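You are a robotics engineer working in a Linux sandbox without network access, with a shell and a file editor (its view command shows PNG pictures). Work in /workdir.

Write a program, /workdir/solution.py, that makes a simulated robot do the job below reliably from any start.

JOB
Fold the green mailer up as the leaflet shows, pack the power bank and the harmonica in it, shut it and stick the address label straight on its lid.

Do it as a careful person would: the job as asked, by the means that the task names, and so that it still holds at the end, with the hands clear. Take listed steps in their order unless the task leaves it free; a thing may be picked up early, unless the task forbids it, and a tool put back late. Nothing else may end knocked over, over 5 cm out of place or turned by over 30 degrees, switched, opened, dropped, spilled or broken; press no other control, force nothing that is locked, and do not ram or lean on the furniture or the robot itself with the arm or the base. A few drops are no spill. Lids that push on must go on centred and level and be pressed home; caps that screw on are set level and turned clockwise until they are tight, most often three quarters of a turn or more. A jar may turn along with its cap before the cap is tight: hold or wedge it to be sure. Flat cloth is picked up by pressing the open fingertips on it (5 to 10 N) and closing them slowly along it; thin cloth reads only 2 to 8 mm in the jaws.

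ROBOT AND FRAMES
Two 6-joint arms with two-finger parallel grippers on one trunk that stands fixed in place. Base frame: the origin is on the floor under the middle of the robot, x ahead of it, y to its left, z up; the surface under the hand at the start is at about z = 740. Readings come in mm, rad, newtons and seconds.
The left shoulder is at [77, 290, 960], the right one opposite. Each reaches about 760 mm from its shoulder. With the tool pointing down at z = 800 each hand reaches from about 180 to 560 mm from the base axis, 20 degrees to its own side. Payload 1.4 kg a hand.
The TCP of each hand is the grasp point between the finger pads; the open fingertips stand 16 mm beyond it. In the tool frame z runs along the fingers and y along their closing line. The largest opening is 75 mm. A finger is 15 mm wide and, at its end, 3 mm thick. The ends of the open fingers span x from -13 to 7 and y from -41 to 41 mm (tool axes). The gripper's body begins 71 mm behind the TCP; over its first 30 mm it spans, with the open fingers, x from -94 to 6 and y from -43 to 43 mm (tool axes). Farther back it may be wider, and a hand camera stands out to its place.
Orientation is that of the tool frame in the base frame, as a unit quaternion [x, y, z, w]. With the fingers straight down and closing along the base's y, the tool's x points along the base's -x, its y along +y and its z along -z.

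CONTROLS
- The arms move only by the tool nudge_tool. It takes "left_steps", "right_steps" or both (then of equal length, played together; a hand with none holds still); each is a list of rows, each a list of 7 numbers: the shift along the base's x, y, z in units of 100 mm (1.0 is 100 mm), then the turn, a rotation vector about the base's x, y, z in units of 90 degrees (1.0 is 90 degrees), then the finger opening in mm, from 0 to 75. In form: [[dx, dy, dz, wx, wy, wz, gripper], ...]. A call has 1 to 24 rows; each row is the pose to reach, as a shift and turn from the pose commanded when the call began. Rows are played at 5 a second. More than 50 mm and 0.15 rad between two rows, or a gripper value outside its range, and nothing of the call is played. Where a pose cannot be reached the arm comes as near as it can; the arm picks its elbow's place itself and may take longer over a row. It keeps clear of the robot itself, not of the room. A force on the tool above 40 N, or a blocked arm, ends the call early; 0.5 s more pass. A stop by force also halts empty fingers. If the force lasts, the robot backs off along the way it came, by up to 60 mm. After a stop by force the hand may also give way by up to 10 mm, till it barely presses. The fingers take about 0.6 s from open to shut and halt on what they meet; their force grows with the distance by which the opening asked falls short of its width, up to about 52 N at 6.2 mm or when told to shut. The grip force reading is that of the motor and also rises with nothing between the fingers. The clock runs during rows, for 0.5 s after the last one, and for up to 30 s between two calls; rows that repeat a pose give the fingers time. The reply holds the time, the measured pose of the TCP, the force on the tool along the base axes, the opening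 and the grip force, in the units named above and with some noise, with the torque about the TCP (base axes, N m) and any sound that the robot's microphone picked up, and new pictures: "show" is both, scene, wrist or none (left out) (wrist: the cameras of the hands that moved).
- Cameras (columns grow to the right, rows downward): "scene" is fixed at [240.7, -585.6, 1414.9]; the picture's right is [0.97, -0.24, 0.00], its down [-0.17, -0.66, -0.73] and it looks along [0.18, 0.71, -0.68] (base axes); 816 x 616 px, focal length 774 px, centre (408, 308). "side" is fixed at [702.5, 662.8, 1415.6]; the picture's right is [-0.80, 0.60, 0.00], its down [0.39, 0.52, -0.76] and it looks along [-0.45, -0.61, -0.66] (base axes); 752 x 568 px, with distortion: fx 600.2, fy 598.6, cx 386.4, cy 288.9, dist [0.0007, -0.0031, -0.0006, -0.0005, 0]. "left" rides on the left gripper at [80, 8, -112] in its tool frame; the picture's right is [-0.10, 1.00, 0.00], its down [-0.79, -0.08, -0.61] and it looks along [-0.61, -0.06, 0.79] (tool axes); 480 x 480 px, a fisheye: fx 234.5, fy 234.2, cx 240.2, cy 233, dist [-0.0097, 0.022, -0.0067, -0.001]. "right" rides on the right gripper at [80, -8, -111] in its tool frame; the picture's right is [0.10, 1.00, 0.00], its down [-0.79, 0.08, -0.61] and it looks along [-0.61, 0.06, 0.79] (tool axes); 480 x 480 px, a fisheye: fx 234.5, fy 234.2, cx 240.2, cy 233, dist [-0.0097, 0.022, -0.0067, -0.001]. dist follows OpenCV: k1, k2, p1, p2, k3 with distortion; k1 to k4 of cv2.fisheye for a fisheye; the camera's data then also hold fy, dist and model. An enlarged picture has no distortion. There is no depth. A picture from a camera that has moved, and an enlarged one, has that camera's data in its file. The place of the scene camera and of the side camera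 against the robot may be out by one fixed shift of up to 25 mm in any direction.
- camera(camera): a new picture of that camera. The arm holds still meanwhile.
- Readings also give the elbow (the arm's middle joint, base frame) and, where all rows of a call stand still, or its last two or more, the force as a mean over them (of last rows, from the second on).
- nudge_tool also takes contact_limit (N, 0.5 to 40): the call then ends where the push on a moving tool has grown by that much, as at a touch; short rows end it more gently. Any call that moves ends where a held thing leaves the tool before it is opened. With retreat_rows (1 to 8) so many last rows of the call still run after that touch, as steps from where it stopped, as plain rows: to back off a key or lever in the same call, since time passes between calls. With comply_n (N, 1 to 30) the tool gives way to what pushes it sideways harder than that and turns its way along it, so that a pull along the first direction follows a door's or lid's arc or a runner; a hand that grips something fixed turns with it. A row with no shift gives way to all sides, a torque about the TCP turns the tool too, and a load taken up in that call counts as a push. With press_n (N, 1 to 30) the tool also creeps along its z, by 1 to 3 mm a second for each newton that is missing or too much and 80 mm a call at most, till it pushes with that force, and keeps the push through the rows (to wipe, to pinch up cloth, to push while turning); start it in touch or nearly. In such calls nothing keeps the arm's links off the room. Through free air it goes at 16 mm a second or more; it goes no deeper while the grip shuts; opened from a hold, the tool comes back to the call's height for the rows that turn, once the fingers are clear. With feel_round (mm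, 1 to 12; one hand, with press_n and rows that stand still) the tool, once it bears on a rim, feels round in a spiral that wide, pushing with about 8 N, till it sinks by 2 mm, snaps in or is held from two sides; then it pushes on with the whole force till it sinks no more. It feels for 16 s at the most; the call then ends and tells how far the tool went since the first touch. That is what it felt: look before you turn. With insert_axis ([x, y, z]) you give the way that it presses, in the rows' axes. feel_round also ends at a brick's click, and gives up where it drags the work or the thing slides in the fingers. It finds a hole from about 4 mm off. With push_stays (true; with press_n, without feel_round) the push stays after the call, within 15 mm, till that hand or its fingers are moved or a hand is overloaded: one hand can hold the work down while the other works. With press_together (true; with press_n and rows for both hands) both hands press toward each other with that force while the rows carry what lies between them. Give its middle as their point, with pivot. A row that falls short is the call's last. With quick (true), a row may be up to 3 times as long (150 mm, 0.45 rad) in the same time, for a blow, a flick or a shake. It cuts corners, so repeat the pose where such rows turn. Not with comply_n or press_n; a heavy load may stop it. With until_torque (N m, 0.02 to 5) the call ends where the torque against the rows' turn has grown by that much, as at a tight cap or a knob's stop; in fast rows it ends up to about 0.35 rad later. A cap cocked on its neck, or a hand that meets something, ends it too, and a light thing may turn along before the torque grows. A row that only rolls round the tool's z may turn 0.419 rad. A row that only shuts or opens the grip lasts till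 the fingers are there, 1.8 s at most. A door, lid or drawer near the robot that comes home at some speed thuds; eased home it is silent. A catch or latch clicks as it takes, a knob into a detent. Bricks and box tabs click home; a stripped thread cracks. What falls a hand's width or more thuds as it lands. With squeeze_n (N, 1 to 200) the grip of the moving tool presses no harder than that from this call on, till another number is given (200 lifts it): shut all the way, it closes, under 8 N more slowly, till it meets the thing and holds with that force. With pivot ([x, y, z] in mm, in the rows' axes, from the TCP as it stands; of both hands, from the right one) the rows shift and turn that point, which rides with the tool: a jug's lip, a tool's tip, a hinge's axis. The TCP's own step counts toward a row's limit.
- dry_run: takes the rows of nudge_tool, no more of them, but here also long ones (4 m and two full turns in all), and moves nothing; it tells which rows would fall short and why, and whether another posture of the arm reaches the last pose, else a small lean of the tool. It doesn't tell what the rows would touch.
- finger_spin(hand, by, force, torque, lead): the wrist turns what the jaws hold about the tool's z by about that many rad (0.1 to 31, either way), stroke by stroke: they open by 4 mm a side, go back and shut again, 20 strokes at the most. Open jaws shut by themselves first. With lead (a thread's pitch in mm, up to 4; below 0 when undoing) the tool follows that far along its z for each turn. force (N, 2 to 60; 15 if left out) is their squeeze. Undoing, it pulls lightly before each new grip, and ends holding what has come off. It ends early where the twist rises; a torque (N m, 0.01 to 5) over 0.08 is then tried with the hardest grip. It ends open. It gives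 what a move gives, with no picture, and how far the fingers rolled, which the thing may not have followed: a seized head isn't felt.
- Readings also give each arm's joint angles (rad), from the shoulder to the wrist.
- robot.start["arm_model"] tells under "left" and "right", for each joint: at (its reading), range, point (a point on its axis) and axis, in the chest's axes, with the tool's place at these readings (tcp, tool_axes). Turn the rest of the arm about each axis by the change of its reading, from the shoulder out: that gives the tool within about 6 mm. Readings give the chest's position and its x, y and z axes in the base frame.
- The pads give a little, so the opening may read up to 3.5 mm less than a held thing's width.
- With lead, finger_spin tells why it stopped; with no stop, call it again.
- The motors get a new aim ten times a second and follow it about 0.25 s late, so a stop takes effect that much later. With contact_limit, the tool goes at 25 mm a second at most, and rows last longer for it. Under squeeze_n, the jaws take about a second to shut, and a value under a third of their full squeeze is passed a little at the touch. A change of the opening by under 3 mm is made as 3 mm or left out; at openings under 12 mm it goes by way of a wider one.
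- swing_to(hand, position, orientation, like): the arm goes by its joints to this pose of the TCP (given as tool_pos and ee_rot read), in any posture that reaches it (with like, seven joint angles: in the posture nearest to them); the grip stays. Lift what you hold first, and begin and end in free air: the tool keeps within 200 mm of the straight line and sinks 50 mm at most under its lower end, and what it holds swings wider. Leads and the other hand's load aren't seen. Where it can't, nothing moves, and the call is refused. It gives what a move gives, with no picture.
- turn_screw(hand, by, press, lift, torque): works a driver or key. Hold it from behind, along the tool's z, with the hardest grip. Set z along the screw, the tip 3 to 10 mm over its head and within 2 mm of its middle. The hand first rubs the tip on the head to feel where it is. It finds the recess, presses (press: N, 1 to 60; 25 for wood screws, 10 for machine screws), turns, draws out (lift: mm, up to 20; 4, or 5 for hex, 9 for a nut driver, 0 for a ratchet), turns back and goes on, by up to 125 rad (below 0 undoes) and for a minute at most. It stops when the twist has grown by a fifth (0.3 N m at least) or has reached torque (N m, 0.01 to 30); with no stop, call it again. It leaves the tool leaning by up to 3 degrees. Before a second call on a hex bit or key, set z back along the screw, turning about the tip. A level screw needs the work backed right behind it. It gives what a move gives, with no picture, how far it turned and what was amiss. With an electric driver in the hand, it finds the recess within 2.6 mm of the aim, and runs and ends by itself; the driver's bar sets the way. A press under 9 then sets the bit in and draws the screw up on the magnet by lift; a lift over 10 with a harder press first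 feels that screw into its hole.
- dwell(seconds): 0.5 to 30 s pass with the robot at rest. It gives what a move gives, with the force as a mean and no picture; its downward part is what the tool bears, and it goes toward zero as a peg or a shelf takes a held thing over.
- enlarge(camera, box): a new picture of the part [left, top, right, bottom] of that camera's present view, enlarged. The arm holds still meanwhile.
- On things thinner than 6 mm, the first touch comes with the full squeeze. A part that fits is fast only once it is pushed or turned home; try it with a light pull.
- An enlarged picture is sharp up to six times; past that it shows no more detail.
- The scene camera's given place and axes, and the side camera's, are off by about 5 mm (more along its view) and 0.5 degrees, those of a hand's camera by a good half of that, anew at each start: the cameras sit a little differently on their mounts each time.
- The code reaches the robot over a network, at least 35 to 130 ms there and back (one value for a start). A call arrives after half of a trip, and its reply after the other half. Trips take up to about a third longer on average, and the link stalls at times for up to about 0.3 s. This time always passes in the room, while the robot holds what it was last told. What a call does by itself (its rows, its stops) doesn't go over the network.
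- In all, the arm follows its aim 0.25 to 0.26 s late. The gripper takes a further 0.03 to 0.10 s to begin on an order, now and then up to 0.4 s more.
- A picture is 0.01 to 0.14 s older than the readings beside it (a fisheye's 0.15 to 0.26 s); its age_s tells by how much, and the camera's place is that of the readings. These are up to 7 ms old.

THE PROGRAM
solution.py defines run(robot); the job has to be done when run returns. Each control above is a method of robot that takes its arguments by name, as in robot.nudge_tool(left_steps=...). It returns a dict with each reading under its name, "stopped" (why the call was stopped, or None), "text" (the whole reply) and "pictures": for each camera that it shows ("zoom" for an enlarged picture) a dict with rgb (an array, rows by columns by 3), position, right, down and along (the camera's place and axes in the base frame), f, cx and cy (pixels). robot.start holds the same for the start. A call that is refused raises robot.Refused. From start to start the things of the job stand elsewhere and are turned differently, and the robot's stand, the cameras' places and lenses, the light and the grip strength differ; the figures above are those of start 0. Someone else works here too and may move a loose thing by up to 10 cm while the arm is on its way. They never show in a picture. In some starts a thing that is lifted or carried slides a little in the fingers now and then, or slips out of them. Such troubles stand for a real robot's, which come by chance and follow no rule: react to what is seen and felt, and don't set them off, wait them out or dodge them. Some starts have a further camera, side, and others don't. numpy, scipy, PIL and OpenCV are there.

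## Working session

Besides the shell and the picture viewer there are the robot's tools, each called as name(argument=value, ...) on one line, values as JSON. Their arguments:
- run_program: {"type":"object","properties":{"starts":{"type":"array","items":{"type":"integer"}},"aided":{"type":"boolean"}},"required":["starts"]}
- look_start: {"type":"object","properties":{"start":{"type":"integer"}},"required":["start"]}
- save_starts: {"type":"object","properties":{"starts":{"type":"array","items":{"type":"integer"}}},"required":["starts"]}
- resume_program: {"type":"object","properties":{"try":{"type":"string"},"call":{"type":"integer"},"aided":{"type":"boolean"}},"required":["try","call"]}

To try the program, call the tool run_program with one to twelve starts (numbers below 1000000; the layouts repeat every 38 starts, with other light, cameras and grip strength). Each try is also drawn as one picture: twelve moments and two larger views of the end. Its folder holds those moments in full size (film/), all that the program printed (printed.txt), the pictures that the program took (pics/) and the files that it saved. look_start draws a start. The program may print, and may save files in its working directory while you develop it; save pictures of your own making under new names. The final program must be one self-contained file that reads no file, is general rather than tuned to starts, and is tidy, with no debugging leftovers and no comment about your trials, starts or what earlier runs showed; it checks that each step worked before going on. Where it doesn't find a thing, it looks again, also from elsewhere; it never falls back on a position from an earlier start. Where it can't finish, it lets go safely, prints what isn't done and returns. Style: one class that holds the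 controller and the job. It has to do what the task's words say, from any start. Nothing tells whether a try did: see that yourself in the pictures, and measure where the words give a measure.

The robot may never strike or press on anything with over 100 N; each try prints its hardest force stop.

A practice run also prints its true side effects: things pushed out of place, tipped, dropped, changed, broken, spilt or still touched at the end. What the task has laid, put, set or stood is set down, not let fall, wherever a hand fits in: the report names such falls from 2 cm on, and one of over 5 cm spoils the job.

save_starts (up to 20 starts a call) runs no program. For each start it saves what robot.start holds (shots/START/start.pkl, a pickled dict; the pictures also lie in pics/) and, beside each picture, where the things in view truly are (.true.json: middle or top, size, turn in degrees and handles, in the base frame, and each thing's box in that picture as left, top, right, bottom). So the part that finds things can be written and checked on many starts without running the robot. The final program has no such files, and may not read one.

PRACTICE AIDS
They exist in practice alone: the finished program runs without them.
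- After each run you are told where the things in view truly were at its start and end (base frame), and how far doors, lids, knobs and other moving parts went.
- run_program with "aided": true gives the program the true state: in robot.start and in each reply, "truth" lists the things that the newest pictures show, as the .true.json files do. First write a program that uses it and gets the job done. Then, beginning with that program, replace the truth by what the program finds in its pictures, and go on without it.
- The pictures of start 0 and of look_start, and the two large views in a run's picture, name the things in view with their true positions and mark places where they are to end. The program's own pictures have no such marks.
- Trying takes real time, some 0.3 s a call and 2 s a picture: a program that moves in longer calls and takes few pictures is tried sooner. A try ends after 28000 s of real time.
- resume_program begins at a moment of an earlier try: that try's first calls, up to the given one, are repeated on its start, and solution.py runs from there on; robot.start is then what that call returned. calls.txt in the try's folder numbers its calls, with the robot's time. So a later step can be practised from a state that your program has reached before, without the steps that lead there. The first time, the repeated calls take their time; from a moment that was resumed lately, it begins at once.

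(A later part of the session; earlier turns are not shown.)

```bash
cd /workdir; sed -n 1,340p dev/job.py
```

```text
from core import *
import core
from devtools import checkpoint

SIDE = {"left": -1, "right": 1}
OTHER = {"left": "right", "right": "left"}
CREASE = 1.2


def rest_after(most):
    """The angle to which a crease springs back from the furthest that it has been folded."""
    return max(0.0, 0.6 * (most - 13))


def wrapped(angle):
    return (angle + 180) % 360 - 180


def between(angle, table):
    """Interpolates the rows (angle, values...) of a table."""
    table = np.array(table, float)
    return np.array([np.interp(angle, table[:, 0], column) for column in table[:, 1:].T])


class Job(MailerJob):

    def prepare(self):
        self.most = dict.fromkeys(NAMES, 0.0)
        self.load = dict.fromkeys(HANDS, 0.0)
        self.views = []

    # ---- touching the mailer

    def at(self, hand, point, heading, lean_x=0.0, lean_y=0.0):
        """A fingertip pose given in the mailer's frame as for the right hand, and mirrored for the left."""
        side = SIDE[hand]
        return self.box() @ hold_at(np.multiply(point, [side, 1, 1]), heading if side > 0 else -180 - heading,
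                                    side * lean_x, lean_y)

    def toward(self, hand, vector):
        return self.box()[:3, :3] @ np.multiply(vector, [SIDE[hand], 1, 1])

    def local(self, hand, point=None):
        point = self.tip(hand)[:3, 3] if point is None else point
        return apply(inverse(self.box()), point) * [SIDE[hand], 1, 1]

    def folded(self, angles):
        state = self.state.copy()
        for name, angle in angles.items():
            state[FOLD_AT[name]] = angle
        return self.panel_frames(state)

    def creased(self, name, angle):
        self.most[name] = max(self.most[name], angle)
        self.state[FOLD_AT[name]] = rest_after(self.most[name])

    def ready(self, hand):
        """Takes the hand up and out to its side of the mailer."""
        self.move(hand, self.at(hand, (235, -40, 140), -80, 15, -15), opening=0, step=35)

    def press(self, hand, pose, force):
        """Sets the shut fingers down at a pose and bears on it."""
        self.move(hand, frame(UP * 8) @ pose, opening=0, step=15)
        self.settle(hand, 1.5)
        self.play({hand: self.track(hand, [pose], 3, push=-2 * UP) + [(pose, 0, -f * UP) for f in (4, force / 2, force)]}, False)
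        self.load[hand] = force

    def ease(self, hand, *poses, step=12):
        """Takes the push off the hand where it is, then goes on through the poses."""
        here = self.goal[hand] = self.tip(hand)
        rows = [(here, self.grip[hand], -self.load[hand] * share * UP) for share in (0.5, 0.15, 0)]
        self.load[hand] = 0
        self.play({hand: rows + self.track(hand, poses, step)}, False)

    def hold(self, hand, point, attitude, force=18, over=75, height=CARD):
        pose = self.at(hand, (*point, height), *attitude)
        self.move(hand, frame(UP * over) @ pose, opening=0)
        self.press(hand, pose, force)

    def let_go(self, hand, over=75):
        self.ease(hand, frame(UP * 15) @ self.tip(hand), frame(UP * over) @ self.goal[hand])
        self.ready(hand)

    def lift(self, hand, edge, y, radius, attitude, angle, radial=6.0):
        """Raises a flap that lies on the table by the friction of the fingertips on its outer edge."""
        def pose(x, z, t=0):
            return self.at(hand, (x, y, z), *between(t, attitude))

        edge += 2.5
        self.move(hand, pose(edge + 6, 50), opening=0)
        self.move(hand, pose(edge + 6, 10), step=15)
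        self.settle(hand, 1.5)
        self.move(hand, pose(edge + 6, 0), step=3, push=-4 * UP, rest=0)
        self.play({hand: [(pose(edge + 4 * (1 - k), 0), 0, self.toward(hand, [-radial * k, 0, -5]))
                          for k in (0.15, 0.3, 0.5, 0.75, 1)]}, False)
        pivot = self.local(hand) - [radius, 0, 0]
        self.trace("loaded", hand, self.local(hand))
        reached, along = 0.0, 1.5
        for _ in range(25):
            rows = []
            for t in np.minimum(reached + np.array([2, 4, 7, 10]), angle + 3):
                c, s = np.cos(t * DEG), np.sin(t * DEG)
                rows.append((pose(pivot[0] + radius * c, pivot[2] + radius * s, t), 0,
                             self.toward(hand, [-radial * c - along * s, 0, along * c - radial * s])))
            self.play({hand: rows}, False, rest=0)
            arm = self.local(hand) - pivot
            before, reached = reached, np.arctan2(arm[2], arm[0]) / DEG
            self.trace("", hand, arm, reached, along)
            if np.hypot(arm[0], arm[2]) < radius - 10 or reached > angle - 3:
                break
            along += 0.7 * np.clip((7 - (reached - before)) / 5, -1, 1)
        x, _, z = self.local(hand)
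        self.ease(hand, pose(x + 14, z + 3, reached), pose(x + 30, z + 15, reached), step=7)
        return reached

    def finger_pose(self, hand, point, attitude, opening, roll=0.0):
        """The hand's pose that puts the end of its lower finger's pad at a point."""
        pose = self.at(hand, point, *attitude)
        pose[:3, :3] = turn(self.box()[:3, 0] * roll * DEG) @ pose[:3, :3]
        return pose @ frame([0, opening / 2 * np.sign(pose[2, 1]), 0])

    def finger(self, hand):
        """Where the end of the lower finger's pad is."""
        tip = self.tip(hand)
        return self.local(hand, apply(tip, [0, -self.grip[hand] / 2 * np.sign(tip[2, 1]), 0]))

    def drive(self, hand, row, values, push, most, chunk=4):
        """Follows rows (pose, opening, way, side push), pushing along the way as hard as it takes to keep up."""
        parts = np.array_split(values, max(1, len(values) // chunk))
        for part in parts:
            rows = [row(value) for value in part]
            for _ in range(5):
                self.play({hand: [(pose, opening, way * push + side) for pose, opening, way, side in rows]}, False, rest=0)
                behind = (rows[-1][0][:3, 3] - self.tip(hand)[:3, 3]) @ rows[-1][2]
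                self.trace("", hand, part[-1], behind, push)
                if push >= most or behind < 2 and part is parts[-1]:
                    break
                push, rows = np.clip(push + 0.18 * behind, 0, most), rows[-1:]
                if behind < 6 and part is not parts[-1]:
                    break
        return push, behind

    def release(self, hand, row, values, push):
        """Goes back along such rows, easing the push off."""
        shares = np.clip(np.linspace(0.8, -0.3, len(values)), 0, 1)
        self.play({hand: [(pose, opening, (way * push + side) * share)
                          for (pose, opening, way, side), share in zip(map(row, values), shares)]}, False, rest=0)

    def sweep(self, hand, name, on, path, last, push, most, clear, enter=None, leave=None, wait=0):
        """Folds a crease to an angle by pushing on the outside of a panel, and lets it spring back."""
        _, point, axis, _, _ = PANELS[name]

        def row(angle, beside=None, back=0.0):
            frames = self.folded({name: angle})
            x, y, off, *attitude = between(angle, path)
            place = apply(frames[on], [(beside or x) * SIDE[hand], y, -off])
            way = np.cross(frames[name][:3, :3] @ axis, place - apply(frames[name], point))
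            pose = self.at(hand, self.local(hand, place), *attitude) @ frame([0, 0, -back])
            pose[2, 3] = max(pose[2, 3], TABLE + 5)
            return pose, 0, unit(way), 0

        first = self.fold(name) - clear
        self.move(hand, frame(UP * 70) @ row(first, enter, 10)[0], opening=0)
        self.move(hand, row(first, enter)[0], row(first)[0], step=10, free=False, rest=0)
        push, behind = self.drive(hand, row, np.linspace(first, last, int((last - first) / 4))[1:], push, most)
        if wait:
            self.robot.dwell(seconds=wait)
        self.trace("swept", hand, push, behind)
        self.creased(name, last - 3)
        first = self.fold(name) - clear
        self.release(hand, row, np.linspace(last, first, 12), push)
        self.move(hand, row(first, leave)[0], row(first, leave, 60)[0], step=15, free=False)

    def trace(self, *what):
        pass

    # ---- finding things

    def above(self, hand, x, y, z, heading, lean_x=0.0, lean_y=0.0):
        """A fingertip pose given in the base frame as for the left hand, and mirrored for the right."""
        side = -SIDE[hand]
        return hold_at((x, side * y, z), side * heading, lean_x, side * lean_y)

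    def park(self, hand):
        self.move(hand, self.above(hand, 290, 340, 950, 180), step=40)

    def find_blank(self, view):
        """Seeks the flat blank anywhere in a picture and fits the estimate to it."""
        share, place = self.match_blank(view)
        if share < 0.45:
            return False
        if not self.views:
            self.state[BOX_AT] = place
        guess = self.state.copy()
        guess[BOX_AT] = [*place[:2], self.state[58] + wrapped(place[2] - self.state[58])]
        return self.absorb(view, (14, 10, 7, 5, 3, 2.5, 2.5), guess) > 40

    def survey(self):
        """Looks over the table with both hands."""
        for hand in HANDS:
            self.swing(hand, self.above(hand, 290, 340, 950, 180))
        for hand in HANDS:
            for pose in ((340, 90, 930, 175, 0, 0), (380, 50, 890, 95, -25, 12), (390, 330, 900, 255, -25, -8), (300, 450, 910, 190, -5, -14)):
                self.move(hand, self.above(hand, *pose), opening=75, step=35, rest=2)
                view = self.look(hand)
                view["fitted"] = self.find_blank(view)
                self.views.append(view)
            self.park(hand)

    # ---- the steps

    def start_back(self, hand):
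        """Bends a back ear up a little, slides a finger under it, and raises the back wall."""
        opening, attitude = 42, (-90, 62, 0)
        self.hold(OTHER[hand], (15, 2), (-15, 16, -12), 21)
        angle = self.lift(hand, 156.2, 89, 56, [(0, -90, -3, -10), (60, -90, 10, -10)], 41)
        self.creased(f"{hand} back ear", angle)

        def pose(x, z=0.0, angle=0.0):
            c, s = np.cos(angle * DEG), np.sin(angle * DEG)
            return self.finger_pose(hand, (x, 58.9 + 47 * c, 2.5 + z + 47 * s), attitude, opening, min(angle + 3, 32))

        def row(angle):
            way = self.toward(hand, [0, -np.sin(angle * DEG), np.cos(angle * DEG)])
            return pose(93, 0, angle), opening, way, self.toward(hand, [-2, 0, 0])

        self.move(hand, pose(190, 60), opening=opening)
        self.move(hand, pose(168, 9), step=15)
        self.settle(hand, 1.5)
        self.move(hand, pose(168, -1), step=3, push=-4 * UP)
        self.trace("down", hand, self.finger(hand))
        rows = [(pose(x, -1), opening, self.toward(hand, [np.interp(x, [100, 125], [-6, -1]), 0, np.interp(x, [105, 135], [-2, -4])]))
                for x in range(162, 100, -6)]
        rows += [(pose(x, 0, angle), opening, self.toward(hand, [angle / 4 - 6, 0, angle / 2.5]))
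                 for x, angle in ((99, 2), (96, 4), (93, 7), (93, 10), (93, 14))]
        self.play({hand: rows}, False)
        self.trace("wedged", hand, self.finger(hand))
        push, behind = self.drive(hand, row, np.arange(16, 41, 4), 7, 11, chunk=3)
        self.trace("lifted", hand, self.finger(hand))
        self.creased("back", 36)
        self.release(hand, row, np.arange(32, 3, -7), push)
        self.move(hand, pose(175, 2), pose(190, 40), step=15, free=False)

    def sweep_back(self, hand, angle, wait=0):
        path = [(0, 122, 190, 5, -90, 54, -14), (60, 120, 190, 5, -90, 50, -10), (97, 116, 190, 5, -90, 45, -4),
                (128, 70, 114, 5, -90, 40, -3), (170, 65, 106, 5, -90, 30, 0)]
        self.sweep(hand, "back", "lid", path, angle, 1.5, 12, 14, 156, 156, wait)
        self.ready(hand)
        self.let_go(OTHER[hand], 85)

    def start_front(self, hand, place):
        """Rocks the mailer onto its lid, takes the raised front wall, carries it to a place and turns it up."""
        other, tilt = OTHER[hand], self.fold("back")

        def on_lid(angle):
            return self.riding("back", self.at(other, (50, 150, CARD), -60, 15, -25), {"back": 0}, {"back": angle})[:3, 3]

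        def pose(angle, raised=0.0):
            c, s = np.cos(angle * DEG), np.sin(angle * DEG)
            return self.at(hand, (66, -58.9 - 32 * c, raised + 1.5 + 32 * s), 0, 0, angle - 90)

        axes = self.at(other, (0, 0, 0), -15, 20, -8)[:3, :3]
        self.move(other, frame(on_lid(tilt + 10) + 30 * UP, axes), opening=0)
        self.move(other, *[frame(on_lid(angle), axes) for angle in np.linspace(tilt + 10, 12, 4)], step=10, free=False, rest=0)
        self.press(other, frame(on_lid(0), axes), 8)
        self.trace("tipped", other)
        tilt -= 3
        pinch = self.at(hand, (66, 58.9 - 150 * np.cos(tilt * DEG), 1.5 + 150 * np.sin(tilt * DEG)), 0, 0, -32)
        self.take(hand, pinch, 48)
        self.ease(other, frame(UP * 60) @ self.tip(other))
        self.ready(other)
        self.move(hand, pose(68, 50), pose(80, 22), step=8, free=False, rest=0)
        self.state[BOX_AT] = place
        self.move(hand, pose(85, 12), pose(95), pose(105), pose(115), step=8, push=-4 * UP)
        self.trace("turned", hand, self.finger(hand))
        self.creased("front", 110)
        self.move(hand, *[pose(angle) for angle in range(105, 59, -15)], step=10, free=False)
        self.drop(hand)

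    def crease_front(self, hand):
        other = OTHER[hand]

        def row(angle):
            c, s = np.cos(angle * DEG), np.sin(angle * DEG)
            attitude = between(angle, [(45, 0, 8, -40), (90, 0, 20, -32), (150, 0, 24, -22)])
            pose = self.at(hand, (62, -58.9 - 49 * c - 4 * s, 1.5 + 49 * s - 4 * c), *attitude)
            return pose, 0, self.toward(hand, [0, s, c]), 0

        self.hold(other, (45, 32), (-25, 28, -10), 20, over=80)
        self.trace("held", other)
        first = self.fold("front") - 22
        self.move(hand, frame(self.toward(hand, [0, -18, 50])) @ row(first)[0], opening=0)
        self.move(hand, frame(self.toward(hand, [0, -18, 0])) @ row(first)[0], row(first)[0], step=10)
        push, behind = self.drive(hand, row, np.linspace(first + 4, 159, 28), 0.5, 11)
        self.robot.dwell(seconds=5)
        self.trace("swept", hand, self.finger(hand))
        self.creased("front", 160)
        self.release(hand, row, np.arange(150, 65, -8), push)
        self.move(hand, frame(UP * 60) @ self.goal[hand], step=15)
        self.ready(hand)
        self.let_go(other, 80)

    def crease_back(self, hand):
        self.hold(OTHER[hand], (195, 0), (-90, 20, -10), 20)
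        self.sweep_back(hand, 162, 5)

    def crease_ears(self, hand):
        back = [(-20, 140, 75, 9, -90, 46, 2), (10, 140, 75, 8, -95, 44, 5), (40, 140, 75, 7, -95, 48, 0), (70, 140, 75, 5, -105, 48, -16),
                (100, 140, 75, 5, -118, 46, -28), (125, 140, 74, 5, -130, 36, -38), (150, 140, 73, 5, -138, 28, -42), (168, 140, 73, 5, -130, 18, -48)]
        front = [(-20, 140, -75, 12, -138, -8, -28), (10, 140, -75, 8, -140, -2, -32), (40, 140, -75, 5, -135, 12, -32), (70, 140, -75, 5, -135, 26, -30),
                 (100, 140, -75, 5, -135, 36, -22), (125, 140, -74, 5, -138, 36, -10), (150, 140, -73, 5, -148, 36, 2), (168, 140, -73, 5, -152, 30, 12)]
        self.sweep(hand, f"{hand} back ear", f"{hand} back ear", back, 165, 0.5, 2.5, 14, 175)
        self.trace("back ear", hand)
        self.move(hand, self.at(hand, (170, -70, 100), -125, 15, -25))
        self.sweep(hand, f"{hand} front ear", f"{hand} front ear", front, 165, 0.5, 2.5, 16)
        self.trace("front ear", hand)
        self.ready(hand)

    def riding(self, name, pose, nominal, actual):
        """Carries a pose along with a panel from one set of fold angles to another."""
        return self.folded(actual)[name] @ inverse(self.folded(nominal)[name]) @ pose

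    def front_grip(self, hand, angle=90.0):
        return self.riding("front", self.at(hand, *((((62, -58.9, 42), 0, 38, 0)) if self.fold("right outer") > 80 and self.fold("left outer") > 80 else ((60, -58.9, 36), 0, 23, 0))), {"front": 90}, {"front": angle})

    def take(self, hand, pose, opening=36):
        """Takes a panel between the fingers, and tells whether they hold it."""
        self.move(hand, frame(UP * 30) @ pose @ frame([0, 0, -45]), opening=opening)
        self.move(hand, pose @ frame([0, 0, -40]), step=15)
        self.settle(hand, 2)
        self.move(hand, pose, step=10)
        self.play({hand: [(pose, opening * share, None) for share in (0.7, 0.45, 0.2, 0, 0, 0)]}, False)
        self.trace("taken", hand, self.reply[f"{hand}_opening"])
        return 1 < self.reply[f"{hand}_opening"] < 6

    def drop(self, hand):
        """Opens the fingers where they are and draws them back."""
        self.ease(hand)
        self.move(hand, self.goal[hand], opening=30, rest=2, free=False)
        self.move(hand, self.goal[hand] @ frame([0, 0, -60]), step=12)
```

```bash
cd /workdir; sed -n 340,650p dev/job.py
```

```text
        self.move(hand, self.goal[hand] @ frame([0, 0, -60]), step=12)

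    def take_front(self, hand):
        """Takes the front wall between the fingers and sets it upright."""
        self.take(hand, self.front_grip(hand, self.fold("front")))
        self.state[FOLD_AT["front"]] = 89
        self.set_down(hand)

    def set_down(self, hand, force=14):
        grip = self.front_grip(hand, 89)
        self.play({hand: self.track(hand, [grip], 6) + [(grip, 0, -force * share * UP) for share in (0.3, 0.6, 1)]}, False)
        self.load[hand] = force

    def raise_back(self, hand):
        """Sets the back wall upright by one of its ears."""
        name = f"{hand} back ear"

        def pose(wall, ear):
            return self.riding(name, self.at(hand, (99.9, 22, 28), -90, 0, -47), {"back": 90, name: 90}, {"back": wall, name: ear})

        self.take(hand, pose(self.fold("back"), self.fold(name)))
        self.move(hand, *[pose(angle, 88) for angle in np.linspace(self.fold("back"), 92, 4)], step=5, push=-3 * UP)
        self.trace("back up", hand)
        self.move(hand, pose(87, 88), step=5, free=False)
        self.drop(hand)
        self.state[FOLD_AT["back"]] = rest_after(self.most["back"])

    def straighten_wing(self, hand):
        name = f"{hand} wing"

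        def pose(angle):
            return self.riding(name, self.at(hand, (121, 58.9, 126), 0, 45, 0), {"back": 90, "lid": 0, name: 0}, {name: angle})

        self.take(hand, pose(self.fold(name)))
        self.move(hand, *[pose(angle) for angle in np.linspace(self.fold(name), -18, 4)], step=8, free=False)
        self.trace("wing back", hand)
        self.move(hand, pose(-4), step=8, free=False)
        self.drop(hand)
        self.state[FOLD_AT[name]] = 0

    def side_row(self, hand, total, back=0.0):
        """The row for a side whose three folds add up to the given angle: one finger rolls it, the other backs it."""
        names = [f"{hand} {part}" for part in ("outer", "top", "inner")]
        path = [(8, 208, -22, 5, -90, 42, -8), (45, 210, -16, 5, -90, 38, -10), (90, 210, -8, 5, -90, 22, -15),
                (150, 210, -6, 3, -90, 0, -22), (180, 210, -6, 1.5, -90, 0, -24)]
        frames = self.folded({name: np.clip(total - 90 * k, -90 * (k == 0), 90) for k, name in enumerate(names)})
        x, y, off, *attitude = between(total, path)
        x, y, z = self.local(hand, apply(frames[names[2]], [x * SIDE[hand], y, -off]))
        opening = np.clip(np.interp(total, [185, 205], [113, 105]) - x, 0, 64)
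        pose = self.at(hand, (x, y, max(z, 6)), *attitude)
        pose = pose @ frame([0, opening / 2 * np.sign(pose[:3, 1] @ self.toward(hand, [1, 0, 0])), -back])
        way = frames[names[2]][:3, 2] if total < 180 else -UP
        return pose, opening, way, self.toward(hand, [np.interp(total, [170, 200], [0, -1.5]), 0, 0])

    def start_side(self, hand, upright=False, place=None):
        """Lifts the mailer by its front wall and sets it down with a side flap on the other hand's fingers."""
        other, row = OTHER[hand], functools.partial(self.side_row, hand)
        self.ease(other, frame(UP * 40) @ self.front_grip(other, 89), step=8)
        if place is not None:
            self.state[BOX_AT] = place
            self.move(other, frame(UP * 40) @ self.front_grip(other, 89), step=10, free=False)
        self.trace("box up", other)
        under = row(0)[0]
        outside = frame(self.toward(hand, [30, 0, 0])) @ under
        self.move(hand, frame(UP * 60) @ outside, opening=0)
        self.move(hand, outside, step=12)
        self.settle(hand, 2)
        self.move(hand, under, step=10)
        self.trace("under", hand)
        self.set_down(other)
        self.follow(other)
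        self.trace("box down", other)
        first = 6
        if upright:
            push, behind = self.drive(hand, row, np.arange(6, 71, 4), 1.0, 6)
            self.creased(f"{hand} outer", 58)
            first = 16
            self.release(hand, row, np.arange(62, first, -9), push)
            self.move(hand, row(first, 50)[0], frame(UP * 70) @ row(first, 50)[0], step=15, free=False)
            self.raise_back(hand)
            self.move(hand, frame(UP * 70) @ row(first, 50)[0], row(first, 50)[0], opening=0)
            self.move(hand, row(first)[0], step=12, rest=0)
        return first

    def roll_side(self, hand, first):
        self.drive(hand, functools.partial(self.side_row, hand), np.arange(first, 262, 5), 1.0, 6)
        self.trace("rolled", hand)
        for part in ("outer", "top", "inner"):
            self.state[FOLD_AT[f"{hand} {part}"]] = 90
        self.latch(hand)

    def latch(self, hand):
        """Pinches a rolled wall and draws the fingers down it till its tabs click."""
        def pose(z):
            return self.at(hand, (100, -6, z), -90, 0, -24)

        self.clicks = 0
        self.move(hand, pose(25), opening=14, push=-UP)
        for squeeze in (9, 12, 16):
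            self.play({hand: [(pose(25), 0, -UP)] * 5}, False, squeeze_n=200)
            self.trace("pinched", hand, self.reply[f"{hand}_opening"], self.reply["t"])
            self.play({hand: [(pose(21), 0, -force * UP) for force in (2, 4, 8, 12, 16, 16)]}, False, squeeze_n=squeeze)
            self.load[hand] = 16
            self.trace("drawn", hand, self.reply[f"{hand}_grip_force"], self.clicks)
            if self.clicks < 2:
                self.play({hand: [(pose(18), 0, -force * UP) for force in (19, 23, 23)]}, False)
                self.load[hand] = 23
                self.trace("drawn", hand, self.reply[f"{hand}_grip_force"], self.clicks)
            self.ease(hand)
            if self.clicks >= 2:
                break
            self.move(hand, self.goal[hand], pose(25), opening=13, step=5, free=False)
        self.move(hand, self.goal[hand], opening=30, rest=2, free=False, squeeze_n=200)
        self.move(hand, pose(85), step=15, rest=0)
        self.seat(hand)

    def seat(self, hand):
        """Presses the inner edge of a wall's top down with the flat of a finger."""
        def pose(z):
            return self.at(hand, (87, -12, z), -90, 58, -14)

        self.move(hand, pose(85), opening=0)
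        self.move(hand, pose(63), step=6, rest=0)
        self.play({hand: [(pose(60), 0, self.toward(hand, [-0.1 * f, 0, -f])) for f in (3, 7, 12, 17, 21, 21)]}, False)
        self.load[hand] = 21
        self.trace("seated", hand)
        self.ease(hand, pose(80))
        self.ready(hand)

    def follow(self, hand):
        """Takes the mailer's place from the hand that holds its front wall."""
        box = self.tip(hand) @ inverse(self.front_grip(hand, 89)) @ self.box()
        yaw = np.arctan2(box[1, 0], box[0, 0]) / DEG
        pinch = apply(inverse(self.box()), self.front_grip(hand, 89)[:3, 3])
        self.state[BOX_AT] = [*(self.tip(hand)[:3, 3] - turn(yaw * DEG * UP) @ pinch)[:2], yaw]

    def pack(self, hand, centre, yaw, width, place, place_yaw, lean):
        """Takes a thing across its width and lays it in the mailer."""
        def pose(point, heading):
            return frame(point) @ hold_at((0, 0, 0), heading) @ frame(axes=turn(np.array([0, -lean, 0]) * DEG))

        def margin(pose):
            q, miss = self.motors_for(hand, pose, self.joints[hand])
            limits = self.model[hand]["range"]
            return min((q - limits[:, 0]).min(), (limits[:, 1] - q).min()) / DEG - miss

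        pick = max((pose([*centre, TABLE + 5], yaw + flip) for flip in (0, 180)), key=margin)
        lay = pose(apply(self.box(), [*place, CARD + 6]), self.state[58] + place_yaw)
        self.move(hand, frame(UP * 110) @ pick, frame(UP * 40) @ pick, opening=72)
        self.settle(hand, 2)
        self.move(hand, pick, step=10)
        self.play({hand: [(pick, opening, None) for opening in (width + 8, width, 0, 0, 0)]}, False)
        self.trace("gripped", hand, self.reply[f"{hand}_opening"], margin(pick), margin(lay))
        self.move(hand, frame(UP * 110) @ pick, step=20, free=False, rest=0)
        self.move(hand, frame(UP * 100 + self.toward(hand, [130 - SIDE[hand] * place[0], -25, 0])) @ lay,
                  frame(UP * 85 + self.toward(hand, [0, -20, 0])) @ lay, frame(UP * 70) @ lay, free=False)
        self.settle(hand, 2)
        self.move(hand, frame(UP * 10) @ lay, step=12, free=False, rest=0)
        self.move(hand, lay, step=3, push=-2 * UP)
        self.trace("laid", hand, self.reply[f"{hand}_opening"])
        self.move(hand, lay, opening=width + 12, rest=2, free=False)
        self.move(hand, frame(UP * 75 + self.toward(hand, [0, -10, 0])) @ lay, step=12, rest=0)
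        self.move(hand, frame(UP * 100 + self.toward(hand, [150 - SIDE[hand] * place[0], -30, 0])) @ lay)

    def fold_tuck(self, hand):
        """Turns the tuck flap over between the fingers while the lid leans back to make room for the wrist."""
        def pose(lid, tuck):
            return self.riding("tuck", self.at(hand, (55, 58.9, 204), 0, 25, 0), {"lid": 0, "tuck": 0}, {"lid": lid, "tuck": tuck})

        start = pose(self.fold("lid"), self.fold("tuck"))
        lean = max(22 - self.fold("lid") - self.fold("tuck"), 0)
        self.take(hand, frame(start[:3, 3], turn(self.box()[:3, 0] * lean * DEG) @ start[:3, :3]), 60)
        way = [(self.fold("lid"), self.fold("tuck") + lean, 0), (-5, 50, 2), (-22, 88, 4.5), (-40, 116, 6), (-52, 130, 6),
               (-15, 85, 0), (10, 64, -1), (0, 62, 0)]
        for a, b in zip(way, way[1:]):
            rows = [(pose(lid, tuck), 0, self.folded({"lid": lid})["lid"][:3, 1:3] @ [-1.5, -push])
                    for lid, tuck, push in np.linspace(a, b, 6)[1:]]
            self.play({hand: rows}, False, rest=0)
            self.trace("tuck", hand, b)
        self.drop(hand)
        self.state[FOLD_AT["lid"]] = 0
        self.creased("tuck", 116)
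        self.trace("tuck free", hand)

    def fold_wing(self, hand):
        """Rolls a wing onto the lid with one finger while the other backs the lid, and pinches the crease."""
        name = f"{hand} wing"

        def row(angle, back=0.0):
            frames = self.folded({name: angle})
            off, *attitude = between(angle, [(0, 5, 0, 50, 0), (70, 4, 0, 56, 0), (100, 2, 0, 60, 0), (150, 1.5, 0, 64, 0)])
            x, y, z = self.local(hand, apply(frames[name], [np.interp(angle, [60, 120], [129, 124]) * SIDE[hand], 161, -off]))
            lid = self.local(hand, apply(frames["lid"], [0, 160, -1.5]))[1]
            opening = np.clip(lid + np.interp(angle, [95, 125], [8, 0]) - y, 0, 64)
            way = frames[name][:3, 2] if angle < 100 else self.toward(hand, [-1, 0, 0])
            return self.at(hand, (x, y + opening / 2, z), *attitude) @ frame([0, 0, -back]), opening, way, 0

        first = self.fold(name) - 20
        self.move(hand, row(first, 60)[0], opening=0)
        self.move(hand, row(first)[0], step=12, rest=0)
        push, behind = self.drive(hand, row, np.r_[np.arange(first + 5, 40, 4), np.arange(42, 162, 7)], 2.5, 6)
        self.trace("wing rolled", hand)
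        self.play({hand: [(row(168)[0], 9, None)] * 4}, False)
        self.trace("wing pinched", hand, self.reply[f"{hand}_opening"])
        self.release(hand, row, np.arange(150, 85, -9), 0)
        self.move(hand, row(87, 60)[0], step=15, free=False)
        self.creased(name, 170)
        self.trace("wing free", hand)

    def tuck_row(self, hand, lid, tuck, out, off=3.0):
        """The row for shut fingers on the tuck flap's outside, the given way out from its crease."""
        frames = self.folded({"lid": lid, "tuck": tuck})
        point = self.local(hand, apply(frames["tuck"], [12 * SIDE[hand], 231.2 + out, -off]))
        return self.at(hand, point, 0, 30, -26), 0, frames["tuck"][:3, 2], 0

    def crease_lid(self, hand):
        """Draws the lid down by the tuck flap, which stays outside, and lets it spring back."""
        def row(lid, off=3.0):
            pose, _, way, _ = self.tuck_row(hand, lid, rest + 2, np.interp(lid, [20, 60], [24, 14]), off)
            return pose, 0, way, -UP * np.interp(lid, [15, 35], [2.5, 1])

        rest, first = self.fold("tuck"), self.fold("lid")
        self.move(hand, self.at(hand, (150, 10, 205), 0, 30, -26), row(first, 35)[0], opening=0, rest=0)
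        self.move(hand, row(first, 10)[0], step=8)
        push, behind = self.drive(hand, row, np.linspace(first, 66, 16), 1.0, 4)
        self.trace("lid drawn", hand, push, behind)
        self.creased("lid", 68)
        self.release(hand, row, np.linspace(62, 24, 7), push)
        self.move(hand, row(24, 25)[0], self.at(hand, (150, -20, 205), 0, 30, -26), free=False)
        self.trace("lid free", hand)

    def shut(self, hand):
        """One hand steers the tuck flap in while the other bears on the lid near its hinge, then presses the lid home."""
        other, tuck_row = OTHER[hand], functools.partial(self.tuck_row, hand)

        def on_lid(key, angle, x, out, attitude, off=2.5):
            point = apply(self.folded({"lid": angle})["lid"], [x * SIDE[key], 116.7 + out, -off])
            return self.at(key, self.local(key, point), *attitude)

        def bearing(angle, force, off=2.5):
            return on_lid(other, angle, 5, 21, (-90, 36, 0), off), 0, self.toward(other, [0, -min(0.3 * force, 3), -force])

        def pressing(angle, off=2.5):
            return on_lid(hand, angle, 20, 100, (0, 30, -12), off), 0, -UP, 0

        rest, first = self.fold("tuck"), self.fold("lid")
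        self.move(hand, self.at(hand, (150, -40, 205), 0, 30, -26), tuck_row(first, rest, 38, 35)[0], opening=0, rest=0)
        self.move(hand, tuck_row(first, rest, 38, 12)[0], step=8)
        self.settle(hand, 1.5)
        push, behind = self.drive(hand, lambda lid: tuck_row(lid, rest + 4, 38), np.linspace(first - 3, 50, 8), 1.0, 4)
        self.trace("lid drawn", hand, push, behind)
        self.state[FOLD_AT["lid"]] = 50
        self.move(other, self.at(other, (150, 50, 130), -90, 36, 0), bearing(50, 0, 30)[0], opening=0, rest=0)
        self.move(other, bearing(50, 0, 10)[0], step=8)
        self.settle(other, 1.5)
        self.play({other: [bearing(50, 1, 6)] + [bearing(50, force) for force in (2, 4, 7)]}, False)
        self.trace("lid held", other)
        push, behind = self.drive(hand, lambda angle: tuck_row(50, angle, 38), np.linspace(rest + 8, 116, 12), push, 7)
        self.trace("tuck in", hand, push, behind)
        for lids in ((53, 56, 59), (62, 64, 66, 67)):
            rows = [tuck_row(lid, 116 - 0.4 * (lid - 50), 38) for lid in lids]
            self.play({hand: [(pose, 0, way * push - 1.5 * UP) for pose, _, way, _ in rows],
                       other: [bearing(lid, 7 + 0.3 * (lid - 50)) for lid in lids]}, False, rest=0)
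            self.trace("both", hand, lids[-1])
        self.play({other: [bearing(70, force) for force in (13, 15)]}, False)
        self.load[other] = 15
        here = self.goal[hand] = self.tip(hand)
        self.move(hand, frame(self.toward(hand, [0, -20, 4])) @ here, frame(self.toward(hand, [0, -20, 65])) @ here,
                  pressing(66, 15)[0], step=10, free=False, rest=0)
        self.trace("tuck left", hand)
        self.load[hand], behind = self.drive(hand, pressing, np.arange(68, 93, 3), 3, 16)
        self.trace("lid down", hand, self.load[hand], behind)
        self.state[FOLD_AT["lid"]] = self.state[FOLD_AT["tuck"]] = 90
        self.let_go(other, 50)
        self.trace("lid down", hand)
        self.let_go(hand, 50)
        self.trace("lid free", hand)

    def label_pinch(self, label, slope, flip, y=-27.0, z=0.0):
        """The pose of fingers that come down on a label's near end at a slope, one above it and one below."""
        level = np.array([[1, 0, 0], [0, 0, 1], [0, -1, 0.0]]) @ turn(np.pi * flip * UP)
        return label @ frame([0, y, z], turn([-slope * DEG, 0, 0]) @ level)

    def lay_label(self, hand, slope, flip):
        """Sets the label's far end on the lid, lays it down toward the fingers and lets the other hand press it on."""
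        other, place = OTHER[hand], self.box() @ frame([20, 0, 58.6])

        def pose(middle, far, over=0.0):
            angles = np.array([slope, middle, far]) * DEG
            return self.label_pinch(place, slope, flip, 42 - np.cos(angles) @ [16, 28, 28], over + np.sin(angles) @ [16, 28, 28])

        self.move(hand, pose(slope + 4, slope + 5, 40), pose(slope + 4, slope + 5, 8), step=15, free=False)
        self.settle(hand)
        self.move(hand, pose(slope + 4, slope + 5), pose(0.7 * slope, 0.5 * slope), pose(0.4 * slope, 0), pose(8, 0), step=3, free=False)
        self.trace("label down", hand)
        self.hold(other, (-20, 26), (0, 32, 10), 7, over=40, height=58.6)
        self.trace("label held", other)
        self.move(hand, self.goal[hand], opening=12, rest=2, free=False)
        self.trace("label open", hand)
        self.move(hand, frame(self.toward(hand, [0, -35, 6])) @ self.goal[hand], self.goal[hand] @ frame([0, 0, -80]), step=4, free=False)
        self.trace("label left", hand)
        self.move(hand, frame(self.toward(hand, [170, 0, 30])) @ self.goal[hand])
        self.ease(other, frame(UP * 15) @ self.tip(other))
        for x, y in ((0, 0), (0, -28), (-18, -30), (18, -30), (18, 0), (18, 30), (-18, 30), (-18, 0)):
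            self.press(other, self.at(other, (-20 + x, y, 58.6), 0, 32, 0), 7)
            self.trace("pressed", other)
            self.ease(other, frame(UP * 12) @ self.tip(other))
        self.let_go(other, 50)
```

```bash
cd /workdir; cat dev/devtools.py dev/mock.py dev/m1.py dev/s1.py dev/s2.py dev/s3.py solution.py; cat view/lay.txt
```

```text
import pickle,numpy as np,os,glob
np.set_printoptions(suppress=True,linewidth=200,precision=1,floatmode='fixed')
def truth(reply): return {t['name']:t for t in reply.get('truth',[])}
class Counter:
    def __init__(s,robot,n=0): s._r=robot;s.n=n;s.Refused=robot.Refused;s.start=robot.start;s.last=robot.start
    def __getattr__(s,name):
        f=getattr(s._r,name)
        def g(**k):
            r=f(**k);s.n+=1;s.last=r;return r
        return g
def dev(J,n=0): J.robot=Counter(J.robot,n)
def checkpoint(J,name):
    d={k:v for k,v in J.__dict__.items() if k!='robot' and not callable(v)}
    pickle.dump((J.robot.n,d),open(f'ck_{name}.pkl','wb'));print('checkpoint',name,'call',J.robot.n)
def restore(cls,robot,path):
    n,d=pickle.load(open(path,'rb'));J=cls.__new__(cls);J.__dict__.update(d);J.robot=Counter(robot,n);return J
SHORT={'front wall':'front','back wall':'back','tuck flap':'tuck'}
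def folds(reply):
    out={}
    for t in reply.get('truth',[]):
        if 'now' in t:
            n=t['name'][13:];n=SHORT.get(n,n).replace(' wall top',' top').replace(' wall','').replace('lid wing','wing');out[n]=t['now']
    T={t['name'][13:]:t for t in reply.get('truth',[])}
    yaw=YAW[0]=T['']['yaw'] if '' in T and T[''].get('tilt',0)<3 else YAW[0]
    ey=np.array([-np.sin(np.radians(yaw)),np.cos(np.radians(yaw)),0])
    def ang(n,sy):
        for side,sg in(('left',1),('right',-1)):
            t=T.get(side+' '+n)
            if t:
                a=np.array(t['axis'])*sg;v=np.degrees(np.arctan2(a[2]*sy,a@ey));return v+360 if v<-90 else v
    for n,k,sy in(('back ear','back',1),('front ear','front',-1)):
        if k not in out and ang(n,sy) is not None:out[k]=float(round(ang(n,sy),1))
    if 'lid' not in out and 'back' in out and ang('lid wing',1) is not None:out['lid']=float(round(ang('lid wing',1)-out['back'],1))
    return out
YAW=[-90]
def show(J,tag=''):
    r=J.robot.last;T=truth(r);b=T.get('green mailer',{})
    print(tag,f"#{J.robot.n}",b.get('centre'),b.get('yaw'),b.get('tilt'),{k.replace('right ','R').replace('left ','L'):v for k,v in folds(r).items() if abs(v)>0.5 and not(abs(v-90)<5.5 and k not in('lid','tuck') and 'wing' not in k)})
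def snap(J,cam='side',size=330,at=(0,20,30)):
    from core import project,apply
    c=J.fixed[cam];P=apply(J.box(),at)-c['position']
    loc=np.array([P@c['right'],P@c['down'],P@c['along']]);u=project({k:v for k,v in c.items() if k!='model'},loc);w=size/2*c['f']/loc[2]
    H,W=c['shape']
    b=[int(max(0,u[0]-w*1.32)),int(max(0,u[1]-w)),int(min(W,u[0]+w*1.32)),int(min(H,u[1]+w))]
    return J.robot.enlarge(camera=cam,box=b)
def fixed(J,start):
    st=pickle.load(open(f'/workdir/shots/{start}/start.pkl','rb'))
    J.fixed={k:{**{a:b for a,b in p.items() if a!='rgb'},'shape':p['rgb'].shape[:2]} for k,p in st['pictures'].items()}
def where(J,h):
    from core import inverse
    t=inverse(J.box())@J.tip(h);g=inverse(J.box())@J.goal[h]
    return f"{h[0]} tip {t[:3,3]} goal {g[:3,3]} F {J.box()[:3,:3].T@np.array(J.reply[h+'_contact_force'])}"
def handsnap(J,h,point,size=50):
    from core import project,apply,inverse
    if h not in J.mount:
        v=J.look(h);J.mount[h]=(inverse(J.read_tool(h))@v['read'],v['lens'])
    m,lens=J.mount[h]
    cam=J.camera_pose(dict(hand=h,joints=J.joints[h],way=J.way[h],read=J.read_tool(h)@m),J.state)
    loc=apply(inverse(cam),point);u=project(lens,loc);w=size/2*lens['f']/np.linalg.norm(loc)
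    return J.robot.enlarge(camera=h,box=[int(max(0,u[0]-w)),int(max(0,u[1]-w)),int(min(480,u[0]+w)),int(min(480,u[1]+w))])
def F3(J,names):
    f=folds(J.reply);return ' '.join(f"{f.get(n,np.nan):.1f}" for n in names)
def devjob(path):
    import job
    class D(job.Job):
        def trace(s,tag,hand,*a):
            f={k.replace('right ','R').replace('left ','L'):round(v) for k,v in folds(s.reply).items() if abs(v)>0.9 and not(abs(v-90)<5.5 and k not in('lid','tuck') and 'wing' not in k)}
            b=truth(s.reply).get('green mailer')
            if b:
                d=job.apply(job.inverse(s.box()),b['centre']);d=(round(d[0]),round(d[1]),round(b['yaw']-s.state[58]),round(b['tilt']))
                if max(map(abs,d))>1:f['box']=d
            if tag in s.__dict__.get('shots',()):s.robot.enlarge(camera=hand,box=[90,130,390,430])
            if not tag:
                if s.__dict__.get('quiet'):return
                last=s.__dict__.get('lastf',{});s.lastf=f;f={k:v for k,v in f.items() if last.get(k)!=v}
                print('  ',*[np.round(x,1) for x in a],str(f).replace("'","").replace(' ',''),end=';');return
            print(f'#{s.robot.n}',tag,*[np.round(x,1) if not isinstance(x,str) else x for x in a],'err',s.local(hand)-s.local(hand,s.goal[hand][:3,3]),str(f).replace("'","").replace(' ',''))
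        def sync(s,tag=''):
            """aided: take the truth as the estimate"""
            s.reply=dict(s.reply,truth=s.robot.last.get('truth',[]))
            T=truth(s.reply);b=T['green mailer'];old=s.state[56:59].copy()
            A=[];
            fr=s.folded({})
            for n,t in T.items():
                if 'pivot' in t:
                    k=list(folds({'truth':[t]}))[0]
                    if job.PANELS[k][0]=='base':A.append((job.PANELS[k][1][:2],t['pivot'][:2]))
            yaw=b['yaw']
            for k,v in folds(s.reply).items():s.state[job.FOLD_AT[k]]=v
            if len(A)>=2:
                a=np.array([x for x,_ in A]+[[0,0]]);c=np.array([x for _,x in A]+[b['centre'][:2]]);a-=a.mean(0);c-=c.mean(0)
                y2=np.degrees(np.arctan2((a[:,0]*c[:,1]-a[:,1]*c[:,0]).sum(),(a*c).sum()));yaw=np.clip(y2,yaw-.5,yaw+.5)
            s.state[56:59]=[*b['centre'][:2],yaw];show(s,tag)
    def make(robot):
        J=restore(D,robot,path)
        if not hasattr(J,'most'):J.prepare()
        if not J.__dict__.get('obstacles'):J.obstacles={'feeder':(job.frame([392,-348,778],job.turn([0,0,np.radians(-85)])),np.array([68,78,46.]))}
        return J
    return make
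import sys,pickle,inspect
sys.path.insert(0,'/workdir/dev')
from job import *
from devtools import *
class Mock(Job):
    def __init__(s,x=420,y=0,yaw=-90,quiet=False):
        class Rb: start=pickle.load(open('/workdir/shots/29/start.pkl','rb'))
        Job.__init__(s,Rb);s.prepare();s.state[BOX_AT]=[x,y,yaw];s.q={};s.quiet=quiet;s.seen={}
        s.poses={}
        for h in HANDS:
            s.goal[h]=s.at(h,(235,-40,140),-80,15,-15);s.joints[h]=s.motors_for(h,s.goal[h],s.joints[h])[0];s.grip[h]=0
    def tip(s,h):return s.goal.get(h,np.eye(4))
    def folded(s,angles):
        s.anim=dict(angles);return Job.folded(s,angles)
    def at(s,*a,**k):
        p=Job.at(s,*a,**k)
        if getattr(s,'anim',None):s.poses[np.round(p[:3,3]).tobytes()]=s.anim;s.anim=None
        return p
    def settle(s,*a):pass
    def lift(s,hand,edge,y,radius,attitude,angle,radial=6.):
        r=Job.lift(s,hand,edge,y,radius,attitude,angle,radial);return angle
    def dwell(s,*a):pass
    def play(s,tracks,free=True,rest=1,**o):
        st=[f for f in inspect.stack()[1:8] if f.filename.endswith('job.py')]
        tag='/'.join(f'{f.function}:{f.lineno}' for f in st[::-1][:2])
        worst={}
        def rec(k,v,info):
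            if v<worst.get(k,(1e9,))[0]:worst[k]=(v,info)
        for k in range(len(list(tracks.values())[0])):
            for h,tr in tracks.items():
                pose,op,push=tr[k]
                p2=s.leaned_clear(h,pose,op);rec('leaned',5-np.linalg.norm(turn_of(p2[:3,:3]@pose[:3,:3].T))/DEG,(h[0],np.round(s.local(h,pose[:3,3])).tolist()));q,miss=s.motors_for(h,p2,s.joints[h]);s.joints[h]=q;s.goal[h]=pose;s.grip[h]=op
                lim=s.model[h]['range'];m=np.minimum(q-lim[:,0],lim[:,1]-q)/DEG
                here=np.round(s.local(h,pose[:3,3])).astype(int).tolist()
                rec('reach',-miss+1 if miss>1 else 99,(h[0],here));rec('J%d'%(m.argmin()+1),m.min(),(h[0],here))
                if push is not None:
                    t,p,a=s.chain(h,q);aim=q+np.cross(a,apply(t,TIP)-p)@push/STIFFNESS
                    rec('offset',100-np.linalg.norm(s.chain(h,aim)[0][:3,3]-t[:3,3]),(h[0],here))
                    m=np.minimum(aim-lim[:,0],lim[:,1]-aim)/DEG;rec('J%d'%(m.argmin()+1),m.min(),(h[0],here))
            fr=Job.folded(s,s.poses.get(np.round(pose[:3,3]).tobytes(),{}))
            B={h:s.arm_balls(h,s.joints[h],s.grip[h]) for h in HANDS}
            for h in HANDS:
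                b=B[h];d=apply(inverse(s.goal[h]),b[:,:3]);far=d[:,2]<-22;b=b[far];d=d[far]
                for n in NAMES:
                    g=panel_gaps(fr,n,b);i=g.argmin();rec(h[0]+':'+n,g[i],(np.round(d[i]).astype(int).tolist(),here))
                rec(h[0]+':table',(b[:,2]-b[:,3]).min()-TABLE,here)
                l=apply(inverse(s.box()),b[:,:3]);rec(h[0]+':feeder',(np.hypot(np.maximum(262-abs(l[:,0]),0),np.maximum(l[:,2]-78,0))-b[:,3]).min(),here)
                near=b[b[:,2]-b[:,3]<905];rec(h[0]+':platform',(near[:,0]-near[:,3]).min()-160 if len(near) else 99,here)
            a,b=B['left'],B['right'];g=np.linalg.norm(a[:,None,:3]-b[None,:,:3],axis=2)-a[:,None,3]-b[None,:,3]
            rec('arms',g.min()-20,here)
        for k,(v,info) in worst.items():
            key=(tag.split(':')[0],k)
            if v<5 and v<s.seen.get(key,99)-2:s.seen[key]=v;print(' ',tag,k,round(v),str(info).replace(' ',''))
        return True
from mock import *
import job;job.checkpoint=lambda *a:0
for x,y in((387,70),):
    print(x);J=Mock(x,y);J.reply=dict(J.reply,text='')
    class R:
        def dwell(s,**k):pass
    J.robot=R()
    for n in NAMES[1:]:J.state[FOLD_AT[n]]=90
    J.lay_label('right',50,0)
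from core import *
from devtools import *
import json,time
def things(s):
    T={}
    for f in glob.glob(f'/workdir/shots/{s}/pics/*.true.json'):
        for t in json.load(open(f))['things']:T[t['name']]=t
    return T
if __name__=='__main__':
  for s in range(38):
    class Rb: start=pickle.load(open(f'/workdir/shots/{s}/start.pkl','rb'))
    J=MailerJob(Rb);b=things(s)['green mailer'];t=np.r_[b['centre'][:2],b['yaw']];o=[]
    t0=time.time()
    for h in HANDS:
        sc,p=J.match_blank(J.view_of(h,Rb.start['pictures'][h]));o+=[round(float(sc),2),p-t]
    print(s,*o,round(time.time()-t0,1),Rb.start['left_tool_pos'],Rb.start['right_tool_pos'])
from job import *
from devtools import *
from s1 import things
from mont import mont
def load(path):
    class Rb: start=None;Refused=Exception
    J=restore(Job,Rb,path)
    for v in J.views:
        w=J.view_of(v['hand'],dict(v['lens'],rgb=v['rgb']))
        for k in w:
            if k not in('joints','way'):v[k]=w[k]
    return J
if __name__=='__main__':
  ims=[]
  for s in (0,4,13,18,24,31,32,33):
    J=load(f'/workdir/runs/062_start{s}/ck_survey.pkl')
    votes=np.zeros(GRID.shape[:2]);seen=votes.copy();o=[]
    for v in J.views:
        r,g,b=cv2.split(cv2.GaussianBlur(v['rgb'],(0,0),0.7)+4)
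        u,w=np.log(r/b),np.log(r/g)
        wood=(u>0.25)&(w>0.2*u)&(w<0.62*u)&(r>50)
        o.append((np.percentile(u[wood],[2,50,98]),np.percentile((w/u)[wood],[2,50,98])))
        m=J.from_above(v,(wood|(v['card']>0)).astype(np.float32))
        votes+=np.nan_to_num(m)>0.7;seen+=np.nan_to_num(J.from_above(v,v['light']))>50
    print(s,np.round(np.min(o,0)*100).ravel(),np.round(np.max(o,0)*100).ravel())
    im=np.dstack([np.where(votes>0,0,np.minimum(seen*60,200)),np.minimum(votes*90,255),votes*0]).astype(np.uint8)[::-1,::-1].copy()
    cv2.putText(im,str(s),(3,14),0,0.5,(255,255,255),1)
    for x in(200,400,600):cv2.line(im,(195,250-x//4),(205,250-x//4),(0,0,255))
    ims.append(im)
  mont(ims,3,500,'/workdir/view/a.png')
from s2 import *
ims=[]
for s in (0,18,24,31,33,4):
    J=load(f'/workdir/runs/062_start{s}/ck_survey.pkl')
    for h in HANDS:
        P=np.concatenate([cv2.GaussianBlur(v['rgb'],(0,0),1.0).reshape(-1,3) for v in J.views if v['hand']==h])+4
        P=P[P.mean(1)>60];u=np.log(P[:,0]/P[:,2]);m=np.log(P[:,1]**2/P[:,0]/P[:,2])/2
        H=np.histogram2d(m,u,(120,260),((-.2,.4),(-.5,.8)))[0]
        im=cv2.applyColorMap(np.clip(np.log1p(H)*30,0,255).astype(np.uint8),cv2.COLORMAP_JET)[::-1].copy()
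        cv2.line(im,(100,0),(100,120),(255,255,255));cv2.line(im,(0,80),(260,80),(255,255,255));cv2.putText(im,f'{s}{h[0]}',(3,14),0,0.5,(255,255,255),1);ims.append(im)
mont(ims,4,390,'/workdir/view/a.png')
import sys
sys.path.insert(0,'/workdir/dev')
from job import *
from devtools import *
def run(robot):
    J=Job(robot);J.prepare();dev(J);J.survey()
    for v in J.views:
        v['rgb']=v['rgb'].astype(np.uint8)
        for k in('green','light','card'):del v[k]
    print(J.state[BOX_AT],[(int((abs(v['edges'][1])<1).sum()),len(v['edges'][1])) if 'edges' in v else 0 for v in J.views])
    checkpoint(J,'survey')
0  317  -29  -80 |  453  216  151 |  330  402   77 |  443 -248 -102 |
1  374 -183  -19 |  509  200  -66 |  418  299   -7 |  491 -417  -82 |
2  309   52 -125 |  516  180   64 |  320  253  163 |  345 -424 -111 |
3  421   21  124 |  459  352   20 |  339  275  139 |  539 -350  -64 |
4  478 -136  128 |  363  276  -97 |  554  236  -10 |  610 -425  -59 |
5  372 -148  -95 |  551  241   45 |  429  348  102 |  440 -437  -59 |
6  305   -2  -74 |  417  313 -159 |  224  297 -160 |  389 -367 -118 |
7  406  -75  -60 |  430  203 -146 |  361  353  174 |  461 -427 -117 |
8  328  -42  -52 |  510  333  -79 |  301  286 -139 |  567 -286  -95 |
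9  386 -197 -123 |  598  241   38 |  328   82 -168 |  475 -526  -71 |
10  313   17 -108 |  501  257   74 |  327  340 -142 |  415 -309  -53 |
11  289   79  -92 |  545  347  168 |  271  397   82 |  417 -278  -69 |
12  398  -62 -106 |  519  297   15 |  402  256    0 |  498 -347  -93 |
13  254  -54 -103 |  398  293  -87 |  229  221 -140 |  366 -397  -73 |
14  436   17    4 |  453  368  160 |  259  386 -149 |  553 -331  -99 |
15  395   23  -85 |  608  258   67 |  450  346   11 |  439 -323  -72 |
16  316   17 -111 |  451  346 -127 |  301  292    7 |  550 -247  -59 |
17  410   15 -107 |  380  327   -2 |  496  319  -50 |  563 -273  -89 |
18  287 -328   53 |  445   79 -107 |  309   44 -133 |  none |
19  410    7 -126 |  397  281   18 |  605  251 -163 |  656 -240 -111 |
20  432   22  -67 |  460  340  -17 |  291  290  119 |  391 -357  -71 |
21  437 -100  -67 |  540  217  142 |  415  219   67 |  627 -462 -102 |
22  433  -18  -85 |  643  251  -94 |  398  368  136 |  523 -353  -76 |
23  476  -82   -3 |  409  312   -5 |  462  234   19 |  406 -373  -94 |
24  278   89  -83 |  395  451 -150 |  267  461 -173 |  511 -294 -115 |
25  450 -162  -63 |  611  157 -101 |  475  153  178 |  631 -493  -63 |
26  397   31  -85 |  577  229 -164 |  337  299   42 |  488 -223 -106 |
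27  439  155  -99 |  366  435  151 |  598  333  128 |  623 -291  -71 |
28  442  -14  -89 |  601  233  -97 |  452  264 -114 |  607 -338 -122 |
29  404   -6  -78 |  446  327  -57 |  325  286 -133 |  359 -351  -85 |
30  457 -163 -139 |  616  155  137 |  435  134  149 |  470 -540  -63 |
31  265 -140  -74 |  283  203  -51 |  385  143 -121 |  286 -507  -55 |
32  565    0   84 |  497  369  -79 |  306  356 -141 |  541 -286  -98 |
33  351 -100   44 |  304  258  159 |  543  142   65 |  524 -374  -64 |
34  541  -68   50 |  645  212 -121 |  435  262   82 |  477 -400 -110 |
35  412  -83 -125 |  342  285  167 |  500  279   84 |  494 -435  -77 |
36  451  -82  -69 |  585  243 -139 |  491  238   94 |  612 -290  -61 |
37  288   16  -55 |  372  354  135 |  275  236  169 |  517 -400 -107 |
```

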